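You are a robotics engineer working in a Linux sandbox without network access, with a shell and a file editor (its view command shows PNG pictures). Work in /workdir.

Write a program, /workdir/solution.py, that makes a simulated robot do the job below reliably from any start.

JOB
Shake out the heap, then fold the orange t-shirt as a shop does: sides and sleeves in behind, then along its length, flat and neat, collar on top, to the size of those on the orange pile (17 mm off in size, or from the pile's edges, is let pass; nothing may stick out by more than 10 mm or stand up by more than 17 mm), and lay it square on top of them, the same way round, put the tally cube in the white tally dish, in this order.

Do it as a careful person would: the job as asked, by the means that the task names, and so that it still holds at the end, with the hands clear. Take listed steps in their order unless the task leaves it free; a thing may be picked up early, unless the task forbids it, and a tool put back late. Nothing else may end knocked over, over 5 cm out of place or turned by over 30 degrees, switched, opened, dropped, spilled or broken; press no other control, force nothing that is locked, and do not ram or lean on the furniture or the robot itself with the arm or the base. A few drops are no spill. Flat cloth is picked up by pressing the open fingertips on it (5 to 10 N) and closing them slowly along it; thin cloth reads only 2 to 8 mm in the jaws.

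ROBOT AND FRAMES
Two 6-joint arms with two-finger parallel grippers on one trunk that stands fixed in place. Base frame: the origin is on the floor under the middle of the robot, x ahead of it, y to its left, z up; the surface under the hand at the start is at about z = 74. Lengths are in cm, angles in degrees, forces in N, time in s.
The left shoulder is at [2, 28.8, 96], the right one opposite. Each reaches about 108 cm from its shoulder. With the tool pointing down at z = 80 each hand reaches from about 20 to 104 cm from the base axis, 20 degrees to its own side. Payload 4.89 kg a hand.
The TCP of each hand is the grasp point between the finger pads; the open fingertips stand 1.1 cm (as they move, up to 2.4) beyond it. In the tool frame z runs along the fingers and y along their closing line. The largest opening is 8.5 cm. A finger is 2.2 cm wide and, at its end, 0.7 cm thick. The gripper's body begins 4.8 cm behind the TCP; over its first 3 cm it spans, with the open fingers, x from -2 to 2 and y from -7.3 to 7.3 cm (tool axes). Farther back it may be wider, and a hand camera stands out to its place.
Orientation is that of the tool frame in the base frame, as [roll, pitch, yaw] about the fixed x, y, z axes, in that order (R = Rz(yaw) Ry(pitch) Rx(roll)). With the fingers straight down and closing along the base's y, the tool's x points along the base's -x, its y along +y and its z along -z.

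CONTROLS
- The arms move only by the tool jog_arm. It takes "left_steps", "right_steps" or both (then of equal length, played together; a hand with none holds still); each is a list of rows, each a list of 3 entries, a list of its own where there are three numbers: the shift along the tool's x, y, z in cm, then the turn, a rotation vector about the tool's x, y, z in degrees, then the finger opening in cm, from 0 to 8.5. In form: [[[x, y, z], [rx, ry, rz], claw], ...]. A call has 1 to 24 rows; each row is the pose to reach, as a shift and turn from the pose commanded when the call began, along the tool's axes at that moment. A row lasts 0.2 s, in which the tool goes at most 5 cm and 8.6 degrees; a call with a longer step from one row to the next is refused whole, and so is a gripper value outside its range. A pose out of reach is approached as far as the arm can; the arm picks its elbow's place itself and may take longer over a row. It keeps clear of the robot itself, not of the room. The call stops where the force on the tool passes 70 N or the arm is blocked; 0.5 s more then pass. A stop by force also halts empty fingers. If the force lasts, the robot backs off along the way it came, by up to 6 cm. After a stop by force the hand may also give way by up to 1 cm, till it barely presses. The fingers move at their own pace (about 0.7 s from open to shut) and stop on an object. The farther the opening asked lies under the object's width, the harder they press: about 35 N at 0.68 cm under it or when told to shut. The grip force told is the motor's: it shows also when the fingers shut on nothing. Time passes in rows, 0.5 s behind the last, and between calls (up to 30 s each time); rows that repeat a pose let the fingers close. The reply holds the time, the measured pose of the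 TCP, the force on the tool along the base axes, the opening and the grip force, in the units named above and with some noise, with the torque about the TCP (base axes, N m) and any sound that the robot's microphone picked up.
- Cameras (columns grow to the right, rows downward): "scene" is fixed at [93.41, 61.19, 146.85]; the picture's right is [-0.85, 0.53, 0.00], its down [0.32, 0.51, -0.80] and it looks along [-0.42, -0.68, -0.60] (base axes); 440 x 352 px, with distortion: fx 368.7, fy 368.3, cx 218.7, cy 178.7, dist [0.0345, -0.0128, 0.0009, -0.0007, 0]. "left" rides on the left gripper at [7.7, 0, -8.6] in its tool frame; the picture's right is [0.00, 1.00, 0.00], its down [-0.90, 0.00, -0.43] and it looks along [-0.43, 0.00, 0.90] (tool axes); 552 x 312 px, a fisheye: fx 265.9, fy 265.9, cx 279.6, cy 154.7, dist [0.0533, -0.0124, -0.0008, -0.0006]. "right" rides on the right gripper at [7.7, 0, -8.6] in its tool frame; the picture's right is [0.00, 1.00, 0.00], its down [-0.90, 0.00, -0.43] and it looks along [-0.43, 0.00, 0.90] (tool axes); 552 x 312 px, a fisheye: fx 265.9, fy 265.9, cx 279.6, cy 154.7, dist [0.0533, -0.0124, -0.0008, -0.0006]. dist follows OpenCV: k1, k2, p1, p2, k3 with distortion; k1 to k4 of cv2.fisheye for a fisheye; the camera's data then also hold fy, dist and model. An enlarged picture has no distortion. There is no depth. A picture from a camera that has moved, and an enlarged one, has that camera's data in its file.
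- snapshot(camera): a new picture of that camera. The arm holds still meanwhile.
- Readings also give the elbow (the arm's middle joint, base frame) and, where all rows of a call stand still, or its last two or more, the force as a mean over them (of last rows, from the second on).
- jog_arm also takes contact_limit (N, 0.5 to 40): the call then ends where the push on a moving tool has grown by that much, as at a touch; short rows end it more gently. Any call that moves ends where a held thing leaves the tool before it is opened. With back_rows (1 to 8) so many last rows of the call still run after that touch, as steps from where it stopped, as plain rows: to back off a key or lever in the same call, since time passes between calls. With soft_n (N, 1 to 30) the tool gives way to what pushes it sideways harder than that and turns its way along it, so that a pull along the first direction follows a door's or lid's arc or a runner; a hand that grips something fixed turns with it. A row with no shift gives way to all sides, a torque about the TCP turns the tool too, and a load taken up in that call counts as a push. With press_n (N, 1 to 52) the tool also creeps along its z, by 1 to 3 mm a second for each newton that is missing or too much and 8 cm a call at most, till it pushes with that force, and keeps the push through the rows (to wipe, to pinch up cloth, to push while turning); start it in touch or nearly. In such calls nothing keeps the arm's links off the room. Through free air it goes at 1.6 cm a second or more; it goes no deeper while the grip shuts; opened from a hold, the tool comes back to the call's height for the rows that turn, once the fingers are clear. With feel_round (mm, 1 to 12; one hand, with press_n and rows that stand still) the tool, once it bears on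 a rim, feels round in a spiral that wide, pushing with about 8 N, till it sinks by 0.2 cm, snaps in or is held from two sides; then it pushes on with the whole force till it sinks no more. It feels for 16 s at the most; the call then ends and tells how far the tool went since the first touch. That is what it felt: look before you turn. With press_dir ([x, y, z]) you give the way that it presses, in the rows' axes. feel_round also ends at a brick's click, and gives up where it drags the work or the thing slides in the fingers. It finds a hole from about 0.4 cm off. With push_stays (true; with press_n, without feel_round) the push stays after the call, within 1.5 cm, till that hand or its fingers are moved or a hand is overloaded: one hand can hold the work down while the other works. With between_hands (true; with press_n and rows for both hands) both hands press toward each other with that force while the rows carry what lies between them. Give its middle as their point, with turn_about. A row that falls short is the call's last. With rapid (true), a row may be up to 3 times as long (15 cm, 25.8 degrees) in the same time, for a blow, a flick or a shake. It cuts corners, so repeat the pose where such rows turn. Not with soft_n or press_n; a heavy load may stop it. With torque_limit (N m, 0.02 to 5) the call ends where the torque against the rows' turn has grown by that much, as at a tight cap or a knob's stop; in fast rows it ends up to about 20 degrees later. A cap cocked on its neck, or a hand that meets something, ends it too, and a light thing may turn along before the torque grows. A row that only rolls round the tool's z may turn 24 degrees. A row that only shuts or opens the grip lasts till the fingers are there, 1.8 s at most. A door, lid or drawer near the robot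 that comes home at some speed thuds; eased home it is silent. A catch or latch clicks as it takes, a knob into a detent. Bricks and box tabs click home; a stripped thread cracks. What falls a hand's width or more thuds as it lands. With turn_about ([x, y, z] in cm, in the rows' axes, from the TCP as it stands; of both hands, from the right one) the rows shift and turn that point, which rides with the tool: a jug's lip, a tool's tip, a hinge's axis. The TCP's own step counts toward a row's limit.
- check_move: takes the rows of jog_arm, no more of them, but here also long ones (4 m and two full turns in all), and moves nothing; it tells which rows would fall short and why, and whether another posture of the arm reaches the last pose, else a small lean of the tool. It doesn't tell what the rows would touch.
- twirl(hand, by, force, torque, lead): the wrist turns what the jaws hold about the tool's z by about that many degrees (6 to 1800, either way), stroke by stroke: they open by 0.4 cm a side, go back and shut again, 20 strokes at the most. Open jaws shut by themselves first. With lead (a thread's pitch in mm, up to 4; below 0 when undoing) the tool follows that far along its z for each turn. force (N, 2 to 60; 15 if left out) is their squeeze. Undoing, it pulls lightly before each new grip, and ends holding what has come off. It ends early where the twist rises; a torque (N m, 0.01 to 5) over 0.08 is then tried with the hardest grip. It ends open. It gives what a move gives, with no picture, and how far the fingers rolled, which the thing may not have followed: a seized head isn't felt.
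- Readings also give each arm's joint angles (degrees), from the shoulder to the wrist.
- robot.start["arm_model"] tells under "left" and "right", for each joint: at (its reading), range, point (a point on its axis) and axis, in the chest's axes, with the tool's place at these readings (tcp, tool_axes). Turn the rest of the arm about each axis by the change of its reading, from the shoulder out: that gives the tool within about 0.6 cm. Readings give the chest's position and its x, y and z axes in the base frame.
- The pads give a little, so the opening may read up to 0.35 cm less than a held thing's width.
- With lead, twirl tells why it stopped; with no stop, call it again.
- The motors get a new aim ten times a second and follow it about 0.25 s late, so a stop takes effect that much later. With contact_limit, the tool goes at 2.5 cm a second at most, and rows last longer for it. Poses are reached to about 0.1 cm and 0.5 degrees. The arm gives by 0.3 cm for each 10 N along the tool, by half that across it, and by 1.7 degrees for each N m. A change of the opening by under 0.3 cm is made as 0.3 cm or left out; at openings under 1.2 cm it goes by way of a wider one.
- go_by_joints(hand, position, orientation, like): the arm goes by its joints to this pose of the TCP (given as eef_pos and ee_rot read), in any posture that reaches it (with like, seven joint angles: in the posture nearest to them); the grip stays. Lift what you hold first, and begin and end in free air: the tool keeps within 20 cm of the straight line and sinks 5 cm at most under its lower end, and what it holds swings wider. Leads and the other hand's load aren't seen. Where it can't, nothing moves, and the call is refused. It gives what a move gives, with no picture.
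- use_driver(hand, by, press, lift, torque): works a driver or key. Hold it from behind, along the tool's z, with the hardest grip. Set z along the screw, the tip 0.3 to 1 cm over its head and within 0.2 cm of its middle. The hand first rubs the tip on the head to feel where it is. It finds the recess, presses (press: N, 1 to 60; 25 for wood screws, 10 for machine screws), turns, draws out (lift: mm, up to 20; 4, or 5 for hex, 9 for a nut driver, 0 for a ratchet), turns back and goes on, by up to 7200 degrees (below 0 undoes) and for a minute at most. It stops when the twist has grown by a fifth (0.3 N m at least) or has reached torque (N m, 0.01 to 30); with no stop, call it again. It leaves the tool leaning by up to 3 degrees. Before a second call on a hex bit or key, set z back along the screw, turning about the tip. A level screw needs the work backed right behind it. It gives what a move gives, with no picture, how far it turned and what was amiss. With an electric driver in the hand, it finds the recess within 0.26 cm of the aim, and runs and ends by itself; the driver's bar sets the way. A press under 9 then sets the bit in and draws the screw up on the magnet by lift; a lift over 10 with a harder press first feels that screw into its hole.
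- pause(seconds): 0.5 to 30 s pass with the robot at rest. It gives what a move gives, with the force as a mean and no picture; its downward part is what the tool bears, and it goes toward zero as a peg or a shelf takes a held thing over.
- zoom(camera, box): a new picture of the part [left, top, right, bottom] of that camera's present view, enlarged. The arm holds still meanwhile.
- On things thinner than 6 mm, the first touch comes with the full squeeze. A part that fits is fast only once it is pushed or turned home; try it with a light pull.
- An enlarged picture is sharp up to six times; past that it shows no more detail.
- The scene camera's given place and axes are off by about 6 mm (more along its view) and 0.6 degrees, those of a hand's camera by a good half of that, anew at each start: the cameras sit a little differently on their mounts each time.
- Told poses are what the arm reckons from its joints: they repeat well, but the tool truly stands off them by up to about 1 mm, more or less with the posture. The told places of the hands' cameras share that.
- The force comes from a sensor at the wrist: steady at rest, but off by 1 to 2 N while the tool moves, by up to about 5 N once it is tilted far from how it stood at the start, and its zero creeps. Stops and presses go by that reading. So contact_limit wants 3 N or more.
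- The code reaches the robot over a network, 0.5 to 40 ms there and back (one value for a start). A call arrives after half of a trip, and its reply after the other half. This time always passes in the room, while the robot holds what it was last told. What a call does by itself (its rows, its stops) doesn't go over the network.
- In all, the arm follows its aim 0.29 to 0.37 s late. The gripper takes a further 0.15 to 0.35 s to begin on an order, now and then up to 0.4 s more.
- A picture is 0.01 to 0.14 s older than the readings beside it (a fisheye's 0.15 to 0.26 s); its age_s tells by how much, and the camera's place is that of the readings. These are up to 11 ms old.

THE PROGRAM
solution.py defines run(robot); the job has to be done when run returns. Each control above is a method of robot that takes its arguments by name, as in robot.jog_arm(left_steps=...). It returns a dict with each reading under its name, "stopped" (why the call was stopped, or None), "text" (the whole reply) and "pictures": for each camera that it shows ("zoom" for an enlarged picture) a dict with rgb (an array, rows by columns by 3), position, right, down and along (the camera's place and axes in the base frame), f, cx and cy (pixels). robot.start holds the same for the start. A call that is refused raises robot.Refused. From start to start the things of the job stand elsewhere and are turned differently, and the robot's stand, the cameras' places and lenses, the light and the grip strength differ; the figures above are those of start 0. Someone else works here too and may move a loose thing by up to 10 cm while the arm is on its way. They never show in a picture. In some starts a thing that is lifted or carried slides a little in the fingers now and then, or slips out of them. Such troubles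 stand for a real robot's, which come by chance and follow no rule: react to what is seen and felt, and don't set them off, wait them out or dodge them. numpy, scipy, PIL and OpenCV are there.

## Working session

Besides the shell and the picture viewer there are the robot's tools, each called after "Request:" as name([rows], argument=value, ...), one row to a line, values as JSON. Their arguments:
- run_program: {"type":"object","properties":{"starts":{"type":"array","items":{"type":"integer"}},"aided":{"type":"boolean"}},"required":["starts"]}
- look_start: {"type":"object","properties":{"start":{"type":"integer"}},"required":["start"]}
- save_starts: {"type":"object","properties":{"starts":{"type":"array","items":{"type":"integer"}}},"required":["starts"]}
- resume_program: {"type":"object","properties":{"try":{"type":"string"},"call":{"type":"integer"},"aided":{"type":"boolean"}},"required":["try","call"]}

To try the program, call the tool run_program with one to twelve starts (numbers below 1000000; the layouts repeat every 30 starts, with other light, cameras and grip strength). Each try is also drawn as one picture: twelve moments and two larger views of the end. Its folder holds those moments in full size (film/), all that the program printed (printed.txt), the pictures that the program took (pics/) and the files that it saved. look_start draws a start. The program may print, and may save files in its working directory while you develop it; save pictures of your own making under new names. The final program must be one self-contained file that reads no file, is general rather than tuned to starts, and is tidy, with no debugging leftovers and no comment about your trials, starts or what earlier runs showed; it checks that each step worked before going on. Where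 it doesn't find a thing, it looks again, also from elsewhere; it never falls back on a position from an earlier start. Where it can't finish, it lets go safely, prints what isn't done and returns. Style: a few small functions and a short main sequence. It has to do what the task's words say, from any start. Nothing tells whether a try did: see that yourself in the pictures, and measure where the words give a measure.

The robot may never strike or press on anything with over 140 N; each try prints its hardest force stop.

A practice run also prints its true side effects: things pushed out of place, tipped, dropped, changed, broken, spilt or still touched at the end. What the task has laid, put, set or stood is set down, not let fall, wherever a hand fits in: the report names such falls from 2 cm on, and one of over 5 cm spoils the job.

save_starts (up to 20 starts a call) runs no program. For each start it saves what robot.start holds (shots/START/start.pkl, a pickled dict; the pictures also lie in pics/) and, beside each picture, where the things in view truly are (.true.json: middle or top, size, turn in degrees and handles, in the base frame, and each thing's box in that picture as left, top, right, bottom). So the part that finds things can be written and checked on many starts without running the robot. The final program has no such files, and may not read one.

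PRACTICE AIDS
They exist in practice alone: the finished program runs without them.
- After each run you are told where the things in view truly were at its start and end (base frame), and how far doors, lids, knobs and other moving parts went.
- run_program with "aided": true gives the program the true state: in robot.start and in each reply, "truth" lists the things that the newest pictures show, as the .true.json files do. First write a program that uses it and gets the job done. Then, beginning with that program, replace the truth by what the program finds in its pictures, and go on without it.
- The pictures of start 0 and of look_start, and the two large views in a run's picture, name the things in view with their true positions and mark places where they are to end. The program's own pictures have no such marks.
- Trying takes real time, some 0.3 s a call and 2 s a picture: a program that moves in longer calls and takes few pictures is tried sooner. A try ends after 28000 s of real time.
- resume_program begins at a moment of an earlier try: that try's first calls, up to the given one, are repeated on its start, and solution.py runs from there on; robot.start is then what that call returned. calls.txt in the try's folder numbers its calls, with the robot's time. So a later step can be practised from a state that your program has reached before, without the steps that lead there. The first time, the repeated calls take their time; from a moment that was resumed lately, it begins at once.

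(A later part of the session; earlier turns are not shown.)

View /workdir/m.png

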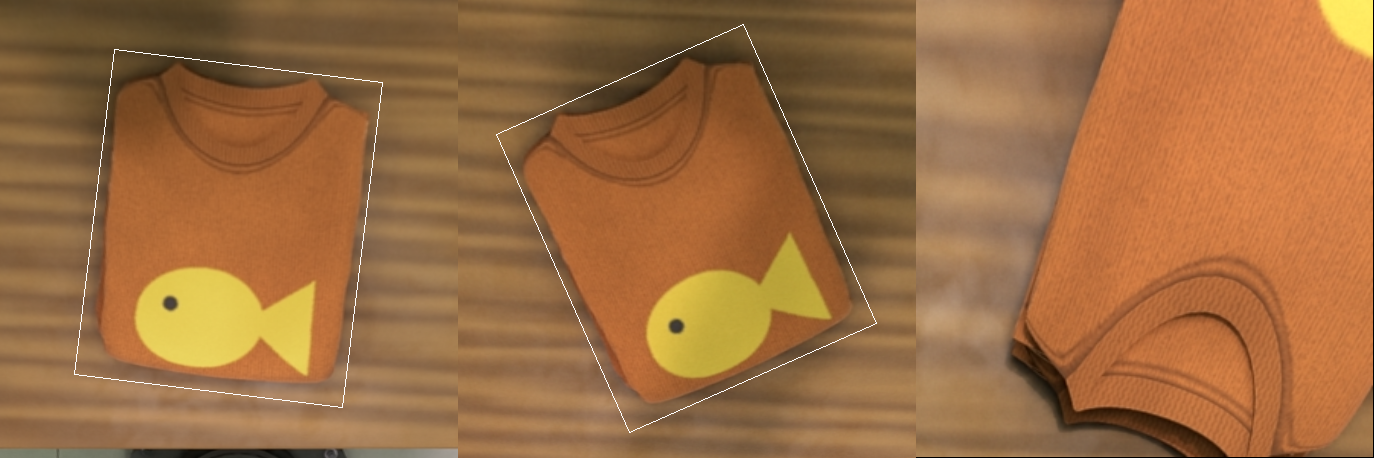

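```bash
cd /workdir/dev; ls -la; cat mk.sh; cat motion.py
```

```text
total 140
drwxr-xr-x 2 agent agent 4096 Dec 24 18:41 .
drwxr-xr-x 7 agent agent 4096 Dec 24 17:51 ..
-rw-r--r-- 1 agent agent 2539 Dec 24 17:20 acts.py
-rw-r--r-- 1 agent agent 4917 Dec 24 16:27 base.py
-rw-r--r-- 1 agent agent 8943 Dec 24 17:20 core.py
-rw-r--r-- 1 agent agent  864 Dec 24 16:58 devhooks.py
-rw-r--r-- 1 agent agent 1357 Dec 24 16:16 e1.py
-rw-r--r-- 1 agent agent 1150 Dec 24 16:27 e2.py
-rw-r--r-- 1 agent agent 4025 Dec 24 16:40 e3.py
-rw-r--r-- 1 agent agent 3715 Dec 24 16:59 e4.py
-rw-r--r-- 1 agent agent 6902 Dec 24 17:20 e5.py
-rw-r--r-- 1 agent agent 3706 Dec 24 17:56 e6.py
-rw-r--r-- 1 agent agent 1005 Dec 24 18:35 e7.py
-rw-r--r-- 1 agent agent 1526 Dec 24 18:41 hem.py
-rw-r--r-- 1 agent agent  320 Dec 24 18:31 lay.py
-rw-r--r-- 1 agent agent 4290 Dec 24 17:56 log.txt
-rwxr-xr-x 1 agent agent   61 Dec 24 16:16 mk.sh
-rw-r--r-- 1 agent agent 1671 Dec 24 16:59 mock.py
-rw-r--r-- 1 agent agent  870 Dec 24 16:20 mont.py
-rw-r--r-- 1 agent agent 5400 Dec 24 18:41 motion.py
-rw-r--r-- 1 agent agent  604 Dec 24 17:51 sheet.py
-rw-r--r-- 1 agent agent 5795 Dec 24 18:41 sight.py
-rw-r--r-- 1 agent agent  959 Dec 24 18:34 stereo.py
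-rw-r--r-- 1 agent agent  354 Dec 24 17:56 t.py
-rw-r--r-- 1 agent agent  377 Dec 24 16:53 top.py
-rw-r--r-- 1 agent agent  183 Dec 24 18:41 tv.py
-rw-r--r-- 1 agent agent  578 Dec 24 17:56 var.py
-rw-r--r-- 1 agent agent 2156 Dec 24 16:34 vis.py
#!/bin/bash
cd /workdir/dev; cat "$@" > /workdir/solution.py
from collections import namedtuple

import numpy as np
import cv2
from scipy import ndimage, optimize
from scipy.spatial.transform import Rotation

TABLE = 74.0
HANDS = ('left', 'right')
SIDE = {'left': 1.0, 'right': -1.0}
BASE = {'left': np.array([6.0, 42.0]), 'right': np.array([6.0, -42.0])}
TIP = 2.3
Box = namedtuple('Box', 'middle up length width')


def unit(v):
    v = np.asarray(v, float)
    return v / max(np.linalg.norm(v), 1e-9)


def heading(deg):
    return np.array([np.cos(np.radians(deg)), np.sin(np.radians(deg))])


def angle(v):
    return np.degrees(np.arctan2(v[1], v[0]))


def left_of(v):
    return np.array([-v[1], v[0]])


def wrap(deg, about=0.0, period=360.0):
    return (deg - about + period / 2) % period - period / 2 + about


def pose(xy, height, yaw=0.0, lean=(0.0, 0.0), grip=0.0):
    return np.array([xy[0], xy[1], height, yaw, lean[0], lean[1], grip], float)


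def frame(p):
    c, s = heading(p[3])
    axes = cv2.Rodrigues(np.radians([p[5], -p[4], 0.0]))[0] @ [[-c, -s, 0], [-s, c, 0], [0, 0, -1.0]]
    return np.array([p[0], p[1], TABLE + p[2]]) - TIP * axes[:, 2], axes


def read_pose(hand, reading):
    axes = Rotation.from_euler('xyz', reading[hand + '_ee_rot'], degrees=True).as_matrix()
    tip = np.array(reading[hand + '_eef_pos']) + TIP * axes[:, 2]
    lean = unit(axes[:2, 2]) * np.degrees(np.arccos(min(1.0, -axes[2, 2])))
    level = Rotation.from_rotvec([-lean[1], lean[0], 0], degrees=True).as_matrix() @ axes
    yaw = wrap(angle(-level[:2, 0]), -SIDE[hand] * reading[hand + '_joint angles'][0])
    return pose(tip, tip[2] - TABLE, yaw, lean, reading[hand + '_width'])


def spare_reach(hand, p):
    tcp, axes = frame(p)
    z = axes[:, 2]
    wrist = tcp - 24.2 * z - [*BASE[hand], 96.0]
    rho = max(np.hypot(wrist[0], wrist[1]), 13.4)
    ax, ay = left_of(heading(angle(wrist) + SIDE[hand] * np.degrees(np.arcsin(13.3 / rho))))
    link = unit([-z[2] * ay, z[2] * ax, z[0] * ay - z[1] * ax])
    return 81.7 - np.linalg.norm(wrist + 13.3 * SIDE[hand] * np.array([ax, ay, 0.0]) - 10.0 * link)


def within_reach(hand, p, way=None, spare=2.0):
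    if spare_reach(hand, p) >= spare:
        return p
    out = unit(p[:2] - BASE[hand])
    step = np.zeros(7)
    step[4:6] = out if way is None else way * np.sign(way @ out)
    leans = np.arange(0.0, 76.0, 7.5)
    room = np.array([spare_reach(hand, p + k * step) for k in leans])
    best = room.argmax() + 1
    return p + np.interp(spare, room[:best], leans[:best]) * step


def stride(a, b, speed, turn):
    (p, r), (q, s) = frame(a), frame(b)
    turned = np.degrees(np.arccos(np.clip((np.trace(r.T @ s) - 1) / 2, -1, 1)))
    return max(np.linalg.norm(q - p) / speed, turned / turn)


class Arms:
    def __init__(self, robot):
        self.robot = robot
        self.reading = robot.start
        self.at = {h: read_pose(h, robot.start) for h in HANDS}
        for h in HANDS:
            if robot.start[h + '_gripper_force'] > 4 and robot.start[h + '_width'] < 2:
                self.at[h][6] = 0.0

    def rows(self, ways, speed, turn):
        rows = {h: [self.at[h]] for h in ways}
        for k in range(max(map(len, ways.values()))):
            goal = {h: within_reach(h, w[min(k, len(w) - 1)]) for h, w in ways.items()}
            count = max(1, *(int(np.ceil(max(stride(rows[h][-1], goal[h], speed, turn),
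                                             abs(goal[h][3] - rows[h][-1][3]) / turn))) for h in ways))
            while True:
                leg = {h: [within_reach(h, p, spare=1.0) for p in np.linspace(rows[h][-1], goal[h], count + 1)[1:]] for h in ways}
                if count > 60 or all(stride(a, b, speed, turn) < 1.02 for h in ways for a, b in zip(rows[h][-1:] + leg[h], leg[h])):
                    break
                count += 1 + count // 5
            for h in ways:
                rows[h] += [np.append(p[:6], goal[h][6]) for p in leg[h]]
        return {h: r[1:] for h, r in rows.items()}

    def move(self, ways, speed=4.8, **options):
        rows = self.rows({h: np.atleast_2d(w) for h, w in ways.items()}, speed, 24.0 if options.get('rapid') else 8.2)
        for first in range(0, max(map(len, rows.values())), 24):
            steps = {h + '_steps': [] for h in rows}
            for h in rows:
                origin, axes = frame(self.at[h])
                for row in rows[h][first:first + 24]:
                    tcp, turned = frame(row)
                    turn = Rotation.from_matrix(axes.T @ turned).as_rotvec(degrees=True)
                    steps[h + '_steps'].append([(axes.T @ (tcp - origin)).tolist(), turn.tolist(), float(row[6])])
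                    self.at[h] = row
            self.reading = self.robot.jog_arm(**steps, **options)
            told = {h: read_pose(h, self.reading) for h in rows}
            if self.reading['stopped'] or any(np.linalg.norm(told[h][:3] - self.at[h][:3]) > 1.5 for h in rows):
                for h in rows:
                    self.at[h] = np.append(told[h][:6], self.at[h][6])
                return False
        return True

    def shifted(self, hand, xy=(0.0, 0.0), up=0.0, grip=None):
        p = self.at[hand] + [xy[0], xy[1], up, 0, 0, 0, 0]
        p[6] = p[6] if grip is None else grip
        return p

    def force(self, hand):
        return np.array(self.reading[hand + '_contact_force'])

    def width(self, hand):
        return self.reading[hand + '_width']
```

```bash
cd /workdir/dev; cat sight.py; cat hem.py
```

```text
class TopView:
    """Pictures redrawn as a map of the level `height` above the table, with colours taken relative to the wood."""

    def __init__(self, pictures, centre, half, height=0.4, cell=0.15):
        self.origin, self.cell = np.asarray(centre, float) - half, cell
        self.xy = self.origin + cell * np.moveaxis(np.indices((np.ones(2) * 2 * half / cell).astype(int)), 0, -1)
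        nearest = np.argmin([np.linalg.norm(self.xy - p['position'][:2], axis=-1) for p in pictures], axis=0)
        self.red, self.yellow, self.light = np.choose(nearest, [self.colours(p, height) for p in pictures])
        self.orange = ndimage.binary_opening((self.red > 0.125) & (self.light > -2.0), iterations=round(0.3 / cell))
        self.print = ndimage.binary_opening((self.red < -0.06) & (self.yellow > 0.2), iterations=round(0.3 / cell))

    def colours(self, picture, height):
        ray = np.dstack([self.xy, np.full(self.xy.shape[:2], TABLE + height)]) - picture['position']
        scale = picture['f'] / np.maximum(ray @ picture['along'], 1e-3)
        u, v = ray @ picture['right'] * scale + picture['cx'], ray @ picture['down'] * scale + picture['cy']
        rgb = cv2.remap(picture['rgb'], u.astype(np.float32), v.astype(np.float32), cv2.INTER_LINEAR)
        r, g, b = np.log(np.moveaxis(cv2.GaussianBlur(rgb.astype(np.float32), (0, 0), 1.0) + 4, -1, 0))
        counts, edges = np.histogram((r - g)[g - b > 0.2], 48, (0.04, 1.0))
        counts = ndimage.gaussian_filter1d(counts.astype(float), 1.5)
        peak = np.flatnonzero((counts == ndimage.maximum_filter1d(counts, 9)) & (counts >= 0.3 * counts.max()))[0]
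        wood = (abs(r - g - edges[peak] - 0.01) < 0.05) & (g - b > 0.2)
        return [c - np.median(c[wood]) for c in (r - g, g - b, g)]

    def area(self, mask):
        return mask.sum() * self.cell ** 2

    def middle(self, mask):
        return self.xy[mask].mean(0)

    def blobs(self, mask, least, most=np.inf):
        labels, _ = ndimage.label(mask)
        areas = np.bincount(labels.ravel()) * self.cell ** 2
        return [ndimage.binary_fill_holes(labels == k) for k in range(1, len(areas)) if least < areas[k] < most]

    def outline(self, mask):
        contours, _ = cv2.findContours(mask.astype(np.uint8), cv2.RETR_EXTERNAL, cv2.CHAIN_APPROX_NONE)
        return self.origin + self.cell * max(contours, key=len)[:, 0, ::-1]

    def sample(self, image, xy):
        return ndimage.map_coordinates(image, np.moveaxis((xy - self.origin) / self.cell, -1, 0), order=1, mode='nearest')

    def depth(self, mask):
        return (ndimage.distance_transform_edt(mask) - ndimage.distance_transform_edt(~mask)) * self.cell

    def cloths(self):
        return self.blobs(ndimage.binary_closing(self.orange | self.print, iterations=2), 100)


def find_table(view):
    wood = (view.red > -0.1) & (view.yellow > -0.35)
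    top = max(view.blobs(ndimage.binary_opening(wood, iterations=4), 500), key=np.sum, default=None)
    if top is None:
        return None
    xs, ys = view.xy[top.sum(1) > 0.5 * top.sum(1).max(), 0, 0], view.xy[0, top.sum(0) > 0.5 * top.sum(0).max(), 1]
    return np.array([[xs.min(), ys.min()], [xs.max(), ys.max()]])


def find_cube(view, table):
    spots = [m for m in view.blobs(view.orange & (view.red > 0.28), 2.5, 25)
             if np.all(abs(view.middle(m) - table.mean(0)) < np.ptp(table, axis=0) / 2)
             and np.median(view.red[ndimage.binary_dilation(m, iterations=round(2 / view.cell)) & ~m]) < 0.12]
    if not spots:
        return None
    cube = max(spots, key=lambda m: view.red[m].mean())
    return view.middle(cube), cv2.minAreaRect(view.outline(cube).astype(np.float32))[2]


def find_dish(view, radius=5.5):
    pale = ((view.red < -0.13) & (view.yellow < -0.2) & (view.light > -0.4)).astype(np.float32)
    wood = (abs(view.red) < 0.1).astype(np.float32)
    steps = np.arange(-round(9 / view.cell), round(9 / view.cell) + 1) * view.cell
    r = np.hypot(*np.meshgrid(steps, steps))
    disc, ring = np.float32(r < radius), np.float32((r > radius) & (r < radius + 3))
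    score = cv2.filter2D(pale, -1, disc / disc.sum()) + cv2.filter2D(wood, -1, ring / ring.sum())
    return view.xy[np.unravel_index(score.argmax(), score.shape)] if score.max() > 1.4 else None


def fit_box(outline, up):
    """Middle, lengthwise direction, length and width of a folded shirt; its sides give the direction."""
    up = heading(wrap(cv2.minAreaRect(outline.astype(np.float32))[2], angle(up), 90))
    for _ in range(2):
        u, n = outline @ up, outline @ left_of(up)
        u, n = u - (u.max() + u.min()) / 2, n - (n.max() + n.min()) / 2
        sides = [(abs(u) < 0.7 * u.max()) & (s * n > 0.5 * n.max()) for s in (1, -1)]
        up = unit(up + np.mean([np.polyfit(u[side], n[side], 1)[0] for side in sides]) * left_of(up))
    u, n = outline @ up, outline @ left_of(up)
    left, right = (np.median(n[side]) for side in sides)
    low, high = np.percentile(u, [3, 99])
    return Box((low + high) / 2 * up + (left + right) / 2 * left_of(up), up, high - low, left - right)


def squareness(view, mask):
    return view.area(mask) / np.prod(cv2.minAreaRect(view.outline(mask).astype(np.float32))[1])


def find_pile(view):
    piles = [m for m in view.cloths() if view.area(m & view.print) > 35 and squareness(view, m) > 0.8 and view.area(m) < 750]
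    if not piles:
        return None
    pile = max(piles, key=lambda m: squareness(view, m))
    return fit_box(view.outline(pile), view.middle(pile) - view.middle(pile & view.print))


def far_ends(outline):
    hull = cv2.convexHull(outline.astype(np.float32))[:, 0]
    gaps = np.linalg.norm(hull[:, None] - hull, axis=-1)
    ends = hull[list(np.unravel_index(gaps.argmax(), gaps.shape))].astype(float)
    return ends[np.argsort(-ends[:, 1])]


def fit_hem(view, mask, width=32.0, depth=18.0):
    inside = view.depth(mask)
    along, across = np.linspace(0, depth, 10), np.linspace(-width / 2, width / 2, 17)
    edge = np.vstack([np.c_[0 * across, across], np.c_[along, 0 * along + width / 2], np.c_[along, 0 * along - width / 2]])
    normal = np.vstack([[(1, 0)] * 17, [(0, -1)] * 10, [(0, 1)] * 10])

    def misfit(middle, deg):
        axes = np.array([heading(deg), left_of(heading(deg))])
        on = view.sample(inside, middle[..., None, :] + edge @ axes)
        within = view.sample(inside, middle[..., None, :] + (edge + 2 * normal) @ axes)
        beyond = view.sample(inside, middle[..., None, :] + (edge - 3 * normal) @ axes)
        return (np.minimum(np.abs(on), 3) + np.clip(-within, 0, 3) + 2 * np.clip(beyond + 0.5, 0, 3)).mean(-1)

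    outline = view.outline(mask)[::6]
    table = np.array([misfit(outline, deg) for deg in range(0, 360, 5)])
    turn, spot = np.unravel_index(table.argmin(), table.shape)
    start = np.append(outline[spot], 5.0 * turn)
    best = optimize.minimize(lambda p: misfit(p[:2], p[2]), start, method='Nelder-Mead',
                             options=dict(initial_simplex=np.vstack([start, start + np.diag([1.0, 1.0, 3.0])]), xatol=0.05, fatol=0.005))
    return best.x[:2], heading(best.x[2]), best.fun


def hem_corners(view, mask, middle, up):
    outline = view.outline(mask)
    outline = outline[(outline - middle) @ up < 10]
    return [outline[np.argmax(outline @ (s * left_of(up) - up))] for s in (1, -1)]
```

```bash
cd /workdir/dev; cat acts.py; cat e5.py; cat e6.py; cat e7.py; cat devhooks.py
```

```text
def other(hand):
    return 'right' if hand == 'left' else 'left'


def risen(arms, hand, height=10.0):
    p = arms.at[hand]
    return arms.shifted(hand, up=max(0.0, height - p[2]))


def look(arms, centre, hand='left', height=36.0, half=34.0, level=0.4):
    o = other(hand)
    ok = arms.move({hand: [risen(arms, hand), pose(centre + [6, 0], height, 0, grip=8.5)],
                    o: [risen(arms, o), pose((max(35, centre[0] - 15), centre[1] + 38 * SIDE[o]), 25, -45 * SIDE[o], grip=4)]})
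    if not ok: say(arms, 'look stopped')
    return TopView(arms.robot.zoom(camera=hand, box=[100, 0, 460, 110])['pictures']['zoom'], centre, half, level)


def pinch(arms, spots, press=6.0, height=0.0, slide=None):
    spots = {h: within_reach(h, p, heading(p[3]), 3.0) for h, p in spots.items()}
    def at(p, h):
        return np.r_[p[:2], h + 1.1 * np.sin(np.radians(np.linalg.norm(p[4:6]))), p[3:]]
    ok = arms.move({h: [at(p, max(8, min(14, arms.at[h][2]))), at(p, height + 2.5)] for h, p in spots.items()})
    if not ok: say(arms, 'approach stopped')
    idle = {h: arms.force(h)[2] for h in spots}
    arms.move({h: at(p, height) for h, p in spots.items()}, speed=1.5); say(arms, 'down')
    fix = {h: np.clip(0.04 * (arms.force(h)[2] - idle[h] - press), -0.25, 0.6) if press else 0.0 for h in spots}
    slide = slide or {h: np.zeros(2) for h in spots}
    arms.move({h: [arms.shifted(h, up=fix[h]), arms.shifted(h, slide[h] / 2, fix[h], 0.0)] + 3 * [arms.shifted(h, slide[h], fix[h] + 0.05, 0.0)] for h in spots})
    say(arms, 'shut')


def pair(centre, height, span, deg=0.0, lean=0.0, grip=0.0, splay=0.0):
    n = left_of(heading(deg))
    return {h: pose(centre + SIDE[h] * span / 2 * n, height, deg - 90 * SIDE[h], lean * heading(deg) - splay * SIDE[h] * n, grip) for h in HANDS}


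def both(*pairs):
    return {h: [p[h] for p in pairs] for h in pairs[0]}


def let_go(arms, hands, away):
    arms.move({h: [arms.shifted(h, up=0.2, grip=3.0)] for h in hands})
    arms.move({h: [arms.shifted(h, 2.0 * away, 0.7, 3.0), arms.shifted(h, 3.5 * away, 3.0, 3.0), arms.shifted(h, 4 * away, 7.0, 3.0)] for h in hands})


def arc(start, end, height, arch, lean):
    way = []
    span = np.linalg.norm(end - start[:2])
    for t in (0.2, 0.4, 0.6, 0.8, 1.0):
        p = start.copy()
        p[:2] += (end - start[:2]) * (0.5 * t + 0.25 * (1 - np.cos(np.pi * t)))
        p[2] += (height - start[2]) * t + arch * span / 2 * np.sin(np.pi * t)
        p[4:6] -= lean * t * unit(end - start[:2])
        way.append(p)
    return way

def V(*a): return np.array(a, float)
def sides(view, mask, mid, up, lo=3, hi=21):
    o = view.outline(mask); n = left_of(up); U = (o - mid) @ up; N = (o - mid) @ n
    us = np.arange(lo, hi + 1, 2.0)
    L = np.array([N[abs(U - u) < 0.6].max() for u in us]); R = np.array([N[abs(U - u) < 0.6].min() for u in us])
    k, c = np.polyfit(us, (L + R) / 2, 1)
    return mid + c * n, unit(up + k * n), np.median(L - R)
def stage1(arms, robot, y):
    sh = truth(robot.start)[0]
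    c = np.array(sh['centre'])[:2]; oc = np.array(sh['own_corners'])[:, :2]
    a = angle(oc[0] - c) - 6
    Z = np.array([heading(a), left_of(heading(a))]).T
    pinch(arms, dict(left=pose(oc[2] + Z @ V(1.0, -0.2), 0, a - 37, grip=3.5), right=pose(oc[3] + Z @ V(0.5, -1.2), 0, a, grip=3.5)))
    x0 = 44; d = 45.0
    P = lambda x, h, d, lean=0: pair(V(x, y), h, d, 0, lean)
    arms.move(both({h: arms.shifted(h, up=8) for h in HANDS}, P(56, 30, 28), P(x0, 37, 42), P(x0, 37, d))); say(arms, 'up')
    arms.move(both(P(x0, 33, d - 1), P(x0, 40, d - 1), P(x0, 33, d - 1), P(x0, 40, d - 1), P(x0, 35, d), P(x0, 35, d)), speed=14, rapid=True)
    arms.move(both(P(x0 + 2, 32, d), P(x0 + 18, 25, d), P(x0 + 36, 3, d, -20), P(x0 + 38, 1.2, d, -20)), speed=4)
    say(arms, 'laid')
    let_go(arms, HANDS, V(1, 0))
def stage2(arms, y, s2, k):
    P = lambda x, h, d, lean=0: pair(V(x, y), h, d, 0, lean)
    view = look(arms, V(68, y)); tr(arms, 'one', 'left')
    m = view.cloth(V(68, y)); mid, up, fit = fit_hem(view, m); cl, cr = hem_corners(view, m, mid, up)
    log('hem', mid, angle(up), fit, cl, cr)
    deg = angle(cl - cr) - 90; u = heading(deg); n = left_of(u)
    if s2 == 3:
        o = view.outline(m); top = np.percentile((o - mid) @ up, 85)
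        base = mid + up * (top - 7.5)
        pinch(arms, pair(base, 0, 17, deg, grip=3.5, splay=8), press=0, height=(0.35, 0.55, 0.75)[k])
        arms.move({h: arc(arms.at[h], arms.at[h][:2] + 14 * up, 1.0, 0.9, 15) for h in HANDS}, speed=3); say(arms, 'flipped')
        let_go(arms, HANDS, up)
        return
    spots = dict(left=pose(cl + 1.2 * u - 1.6 * n, 0, deg - 90, grip=3.5), right=pose(cr + 1.2 * u + 1.6 * n, 0, deg + 90, grip=3.5))
    pinch(arms, spots)
    d = np.linalg.norm(spots['left'][:2] - spots['right'][:2]) + 0.2
    if s2 == 0:
        arms.move(both(P(60, 12, d), P(96, 45, d, 45), P(96, 45, d, 45))); say(arms, 'up'); tr(arms, 'hang')
        arms.move(both(P(94, 42, d, 45), P(80, 35, d, 35), P(52, 3, d, 25), P(49, 1.2, d, 25)), speed=4)
    if s2 == 1:
        arms.move(both(P(60, 12, d), P(96, 45, d, 45), P(96, 45, d, 45))); say(arms, 'up'); tr(arms, 'hang')
        arms.move(both(P(58, 3, d, 25), P(49, 1.2, d, 25)), speed=4)
    if s2 == 2:
        arms.move(both(P(54, 12, d), P(52, 46, d, 20), P(52, 46, d, 20))); say(arms, 'up'); tr(arms, 'hang')
        arms.move(both(P(64, 44, d, 25), P(78, 46, d, 30), P(88, 48, d, 35), P(88, 46, d, 35), P(78, 36, d, 35), P(68, 25, d, 30), P(59, 14, d, 25), P(53, 6, d, 25), P(50, 2.5, d, 25), P(49, 1.2, d, 25)), speed=14.5, rapid=True)
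    say(arms, 'laid')
    let_go(arms, HANDS, V(-1, 0))
def fold_sides(arms, y, k):
    view = look(arms, V(68, y)); tr(arms, 'two', 'left')
    m = view.cloth(V(68, y)); mid, up, fit = fit_hem(view, m); corners = dict(zip(HANDS, hem_corners(view, m, mid, up)))
    mid, up, wide = sides(view, m, mid, up); n = left_of(up); deg = angle(up)
    o = view.outline(m); U = (o - mid) @ up; N = (o - mid) @ n
    length = U[abs(N) < 8].max()
    log('flat', mid, deg, fit, wide, length)
    for h in HANDS:
        s = SIDE[h]; out = s * n
        tip = o[U > 20][np.argmax(s * N[U > 20])]
        near = o[np.linalg.norm(o - tip, axis=1) < 3.0].mean(0)
        at = {h: near + (tip - near) @ out * out - 1.6 * out, other(h): corners[h] + 1.6 * up - 1.2 * out}
        slide = k != 1
        pinch(arms, {g: pose(p, 0, deg, grip=3.5) for g, p in at.items()}, slide={g: -1.7 * out * slide for g in at})
        ends = {g: p - 1.9 * out - 2 * ((p - 1.9 * out - mid) @ out - 9.3) * out for g, p in at.items()}
        log('fold', h, *at.values(), *ends.values())
        arms.move({g: arc(arms.at[g], ends[g], 1.5, 0.5 if k == 2 else 0.8, 25) for g in at}, speed=3); say(arms, 'over')
        let_go(arms, HANDS, -out)
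        view = look(arms, V(68, y)); tr(arms, 'side', 'left')
    return view, mid, up
def fold_length(arms, view, mid, up, y, k):
    m = view.cloth(V(68, y)); mid, up, wide = sides(view, m, mid, up, 4, 34); n = left_of(up); deg = angle(up)
    o = view.outline(m); U = (o - mid) @ up; N = (o - mid) @ n
    lo, hi = np.median(U[(abs(N) < 7) & (U < 8)]), U[abs(N) < 8].max()
    log('strip', mid, deg, wide, lo, hi)
    pinch(arms, pair(mid + (lo + 1.4) * up, 0, wide - 4.5, deg, grip=4.0, splay=10), height=0.1, slide={h: 1.9 * up for h in HANDS})
    shift = 2 * (hi - 22.5 - (lo + 3.4)) - 1.0
    arms.move({h: arc(arms.at[h], arms.at[h][:2] + shift * up, 2.5, 0.8, 20) for h in HANDS}, speed=3); say(arms, 'over')
    let_go(arms, HANDS, up)
    return mid + (hi - 11) * up, up
def transfer(arms, robot, centre, up, pile, k):
    view = look(arms, centre, level=1.5); tr(arms, 'packet', 'left')
    m = view.cloth(centre); o = view.outline(m); n = left_of(up); U = (o - centre) @ up; N = (o - centre) @ n
    nm = (np.percentile(N, 90) + np.percentile(N, 10)) / 2
    edge = centre + nm * n + U[abs(N - nm) < 2].min() * up
    log('packet', np.ptp(U), np.ptp(N), edge)
    arms.move({'left': pose((45, 45), 30, 0, grip=4)})
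    grip = (4.0, 5.5, 7.0)[k]
    pinch(arms, {'right': pose(edge + (grip / 2 - 1.0) * up, 0, angle(up) + 90, grip=grip)}, height=0.35, slide={'right': grip / 4 * up})
    c = np.array(pile['centre'][:2]); pd = wrap(pile['yaw'] + 90, 0, 180); pu = heading(pd)
    R = lambda u, h, lean=0: pose(c + u * pu, 4.2 + h, pd - 90, lean * pu)
    p = arms.at['right']
    arms.move({'right': [arms.shifted('right', 3 * up, 8), arms.shifted('right', 14 * up, 22), arms.shifted('right', 18 * up, 29)]}, speed=4); say(arms, 'lifted')
    arms.robot.zoom(camera='left', box=[0, 0, 552, 312]); tr(arms, 'hang')
    arms.move({'right': [R(15, 26), R(15, 26)]}); tr(arms, 'hang')
    arms.move({'right': [R(14, 22), R(6, 17, 10), R(-7, 3.5, 25), R(-9.5, 1.5, 30)]}, speed=3); say(arms, 'set')
    let_go(arms, ['right'], -pu)
    look(arms, c, 'right', level=5); tr(arms, 'done', 'right')
def run(robot):
    arms = Arms(robot)
    v = variant(robot); log('variant', v)
    pile = max(truth(robot.start, 'folded orange t-shirt'), key=lambda t: t['centre'][2], default=dict(centre=[62.8, -41.7], yaw=-98))
    y = 4; k = v % 3
    try:
        stage1(arms, robot, y)
        stage2(arms, y, v // 3, k)
        view, mid, up = fold_sides(arms, y, k)
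        centre, up = fold_length(arms, view, mid, up, y, k)
        transfer(arms, robot, centre, up, pile, k)
    except Exception:
        import traceback; log(traceback.format_exc())
def box_of(view, m, up):
    o = view.outline(m)
    (cx, cy), (w, h), a = cv2.minAreaRect(o.astype(np.float32))
    up = heading(wrap(a, angle(up), 90)); n = left_of(up); U = o @ up; N = o @ n
    mid = np.array([U.max() + U.min(), N.max() + N.min()]) / 2
    lo = np.median(U[(U < mid[0]) & (abs(N - mid[1]) < 7)]); hi = np.median(U[(U > mid[0]) & (abs(N - mid[1]) < 7)])
    r = np.median(N[(N < mid[1]) & (abs(U - mid[0]) < 8)]); l = np.median(N[(N > mid[1]) & (abs(U - mid[0]) < 8)])
    return (lo + hi) / 2 * up + (l + r) / 2 * n, up, hi - lo, l - r
def stereo(arms, hand, c):
    for dy in (5, -5):
        arms.move({hand: pose(c + [7, dy], 20, 0, grip=8.5)}); arms.robot.zoom(camera=hand, box=[130, 0, 430, 120])
def spin(arms, hand, c, to, deg, force):
    arms.move({hand: [pose(c, 10, -deg / 2, grip=8.5), pose(c, 0.5, -deg / 2, grip=8.5)], other(hand): pose((50, 40 * -SIDE[hand]), 25, 0, grip=4)})
    z0 = arms.force(hand)[2]
    for k in range(8):
        arms.move({hand: arms.shifted(hand, up=-max(0.15, 0.5 - 0.1 * (arms.force(hand)[2] - z0)))}); say(arms, 'press')
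        if arms.force(hand)[2] - z0 > force: break
    h = arms.at[hand][2]
    arms.move({hand: pose(to, h, deg / 2, grip=8.5)}); say(arms, 'spun')
    arms.move({hand: arms.shifted(hand, up=8)})
def run(robot):
    arms = Arms(robot)
    v = variant(robot); log('variant', v, time.time())
    pc, pd = V(62.8, -41.7), -8.0; pu = heading(pd); pn = left_of(pu)
    c = V(78, 4)
    view = TopView(robot.zoom(camera='left', box=[100, 0, 460, 110])['pictures']['zoom'], c, 34, 1.5)
    c, up, L, W = box_of(view, view.cloth(c), V(1, 0)); n = left_of(up); log('box', c, angle(up), L, W)
    stereo(arms, 'left', c)
    if v != 1:
        spin(arms, 'left', c, V(64, 0), 180, 3 if v == 0 else 7)
        view = look(arms, V(64, 0), level=1.5); tr(arms, 'spun', 'left')
        c, up, L, W = box_of(view, view.cloth(V(64, 0)), V(1, 0)); n = left_of(up); log('box', c, angle(up), L, W)
        deg = angle(up); d = W - 4.0
        pinch(arms, pair(c + (L / 2 - 1.3) * up, 0, d, deg, grip=4.5, splay=15), height=0.2, slide={h: -2.0 * up for h in HANDS})
        e = c + (L / 2 - 3.3) * up; d += 0.3
        arms.move(both(pair(e - 3 * up, 7, d, deg, splay=15), pair(e - 13 * up, 19, d, deg, splay=15), pair(e - 15 * up, 27, d, deg, splay=15)), speed=4); say(arms, 'lifted')
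        tr(arms, 'hang')
        R = lambda u, h, lean=0: pair(pc + u * pu, 4.2 + h, d, pd, lean, splay=15)
        arms.move(both(R(12, 23), R(12, 23)), speed=4); tr(arms, 'hang'); say(arms, 'over')
        arms.move(both(R(12, 19), R(4, 14.5, 10), R(-6.5, 3.5, 25), R(-8.5, 1.5, 30)), speed=3); say(arms, 'set')
        let_go(arms, HANDS, -pu)
    else:
        deg = angle(up); e = c - (W / 2 - 1.3) * n; d = L - 5.5
        S = lambda p, h, deg, lean=0, grip=0: dict(left=pose(p - (d / 2 + 0.7) * heading(deg), h, deg, 25 * heading(deg) + lean * left_of(heading(deg)), grip), right=pose(p + (d / 2 - 0.7) * heading(deg), h, deg, lean * left_of(heading(deg)), grip))
        pinch(arms, S(e, 0, deg, grip=4.5), height=0.2, slide={h: 2.0 * n for h in HANDS})
        e = e + 2 * n
        arms.move(both(S(e + 3 * n, 7, deg), S(e + 11 * n, 16, deg), S(e + 12 * n, 24, deg)), speed=4); say(arms, 'lifted'); tr(arms, 'hang')
        R = lambda k, h, lean=0: S(pc + k * pn, 4.2 + h, pd, lean)
        arms.move(both(R(-10, 20), R(-10, 20)), speed=4); tr(arms, 'hang'); say(arms, 'over')
        arms.move(both(R(-10, 16), R(-3, 12, -10), R(4.5, 3.5, -25), R(6.5, 1.5, -30)), speed=3); say(arms, 'set')
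        let_go(arms, HANDS, pn)
    look(arms, pc, 'right', level=5); tr(arms, 'done', 'right')
    stereo(arms, 'right', pc); log('end', time.time())
def over(hand, centre, height):
    p = pose(np.asarray(centre) + [7.7, 0], height, 0, grip=8.5)
    while spare_reach(hand, p) < 2.0:
        p[:2] -= unit(p[:2] - BASE[hand])
    return p
def run(robot):
    arms = Arms(robot)
    ok = arms.move({h: over(h, (60, 44 * SIDE[h]), 45) for h in HANDS}); say(arms, 'survey')
    T = {}
    for h in HANDS:
        robot.zoom(camera=h, box=[50, 0, 510, 20])
        for t in robot.snapshot(camera=h)['truth'] + robot.start['truth']:
            if t['name'] not in T or t.get('centre', [0] * 3)[2] > T[t['name']].get('centre', [0] * 3)[2] + 1: T[t['name']] = t
    for name, height in (('orange t-shirt', 36), ('folded orange t-shirt', 32), ('tally cube', 16), ('white tally dish', 20)):
        c = np.array((T[name].get('centre') or T[name]['top'])[:2])
        h = 'left' if c[1] > 0 else 'right'
        arms.move({h: over(h, c, height), other(h): pose((50, -45 * SIDE[h]), 30, 0, grip=8.5)})
        robot.zoom(camera=h, box=[90, 0, 470, 30])
    log(T)
import time, pickle
T0 = time.time()
def log(*a):
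    with open('log.txt', 'a') as f:
        f.write(f'[{time.time()-T0:4.0f}] ' + ' '.join(str(np.round(x, 2).tolist()) if isinstance(x, (np.ndarray, float)) else str(x) for x in a) + '\n')
def say(arms, tag):
    L = arms.reading
    log(tag, 't', L['t'], *[f"{h[0]} {np.round(read_pose(h, L)[:6], 1).tolist()} F{L[h+'_contact_force']} w{L[h+'_width']} g{L[h+'_gripper_force']}" for h in HANDS], L['stopped'] or '',
        *[x for x in L['text'].split('\n') if 'reach' in x or 'clear' in x or 'sound' in x])
def truth(res, name='orange t-shirt'):
    return [x for x in res.get('truth', []) if x['name'] == name]
def tr(arms, tag, cam='scene'):
    t = truth(arms.robot.snapshot(camera=cam))
    log(tag, t and {k: t[0][k] for k in ('own_corners', 'neck', 'top_z', 'lies_open')})
    return t[0] if t else None
```

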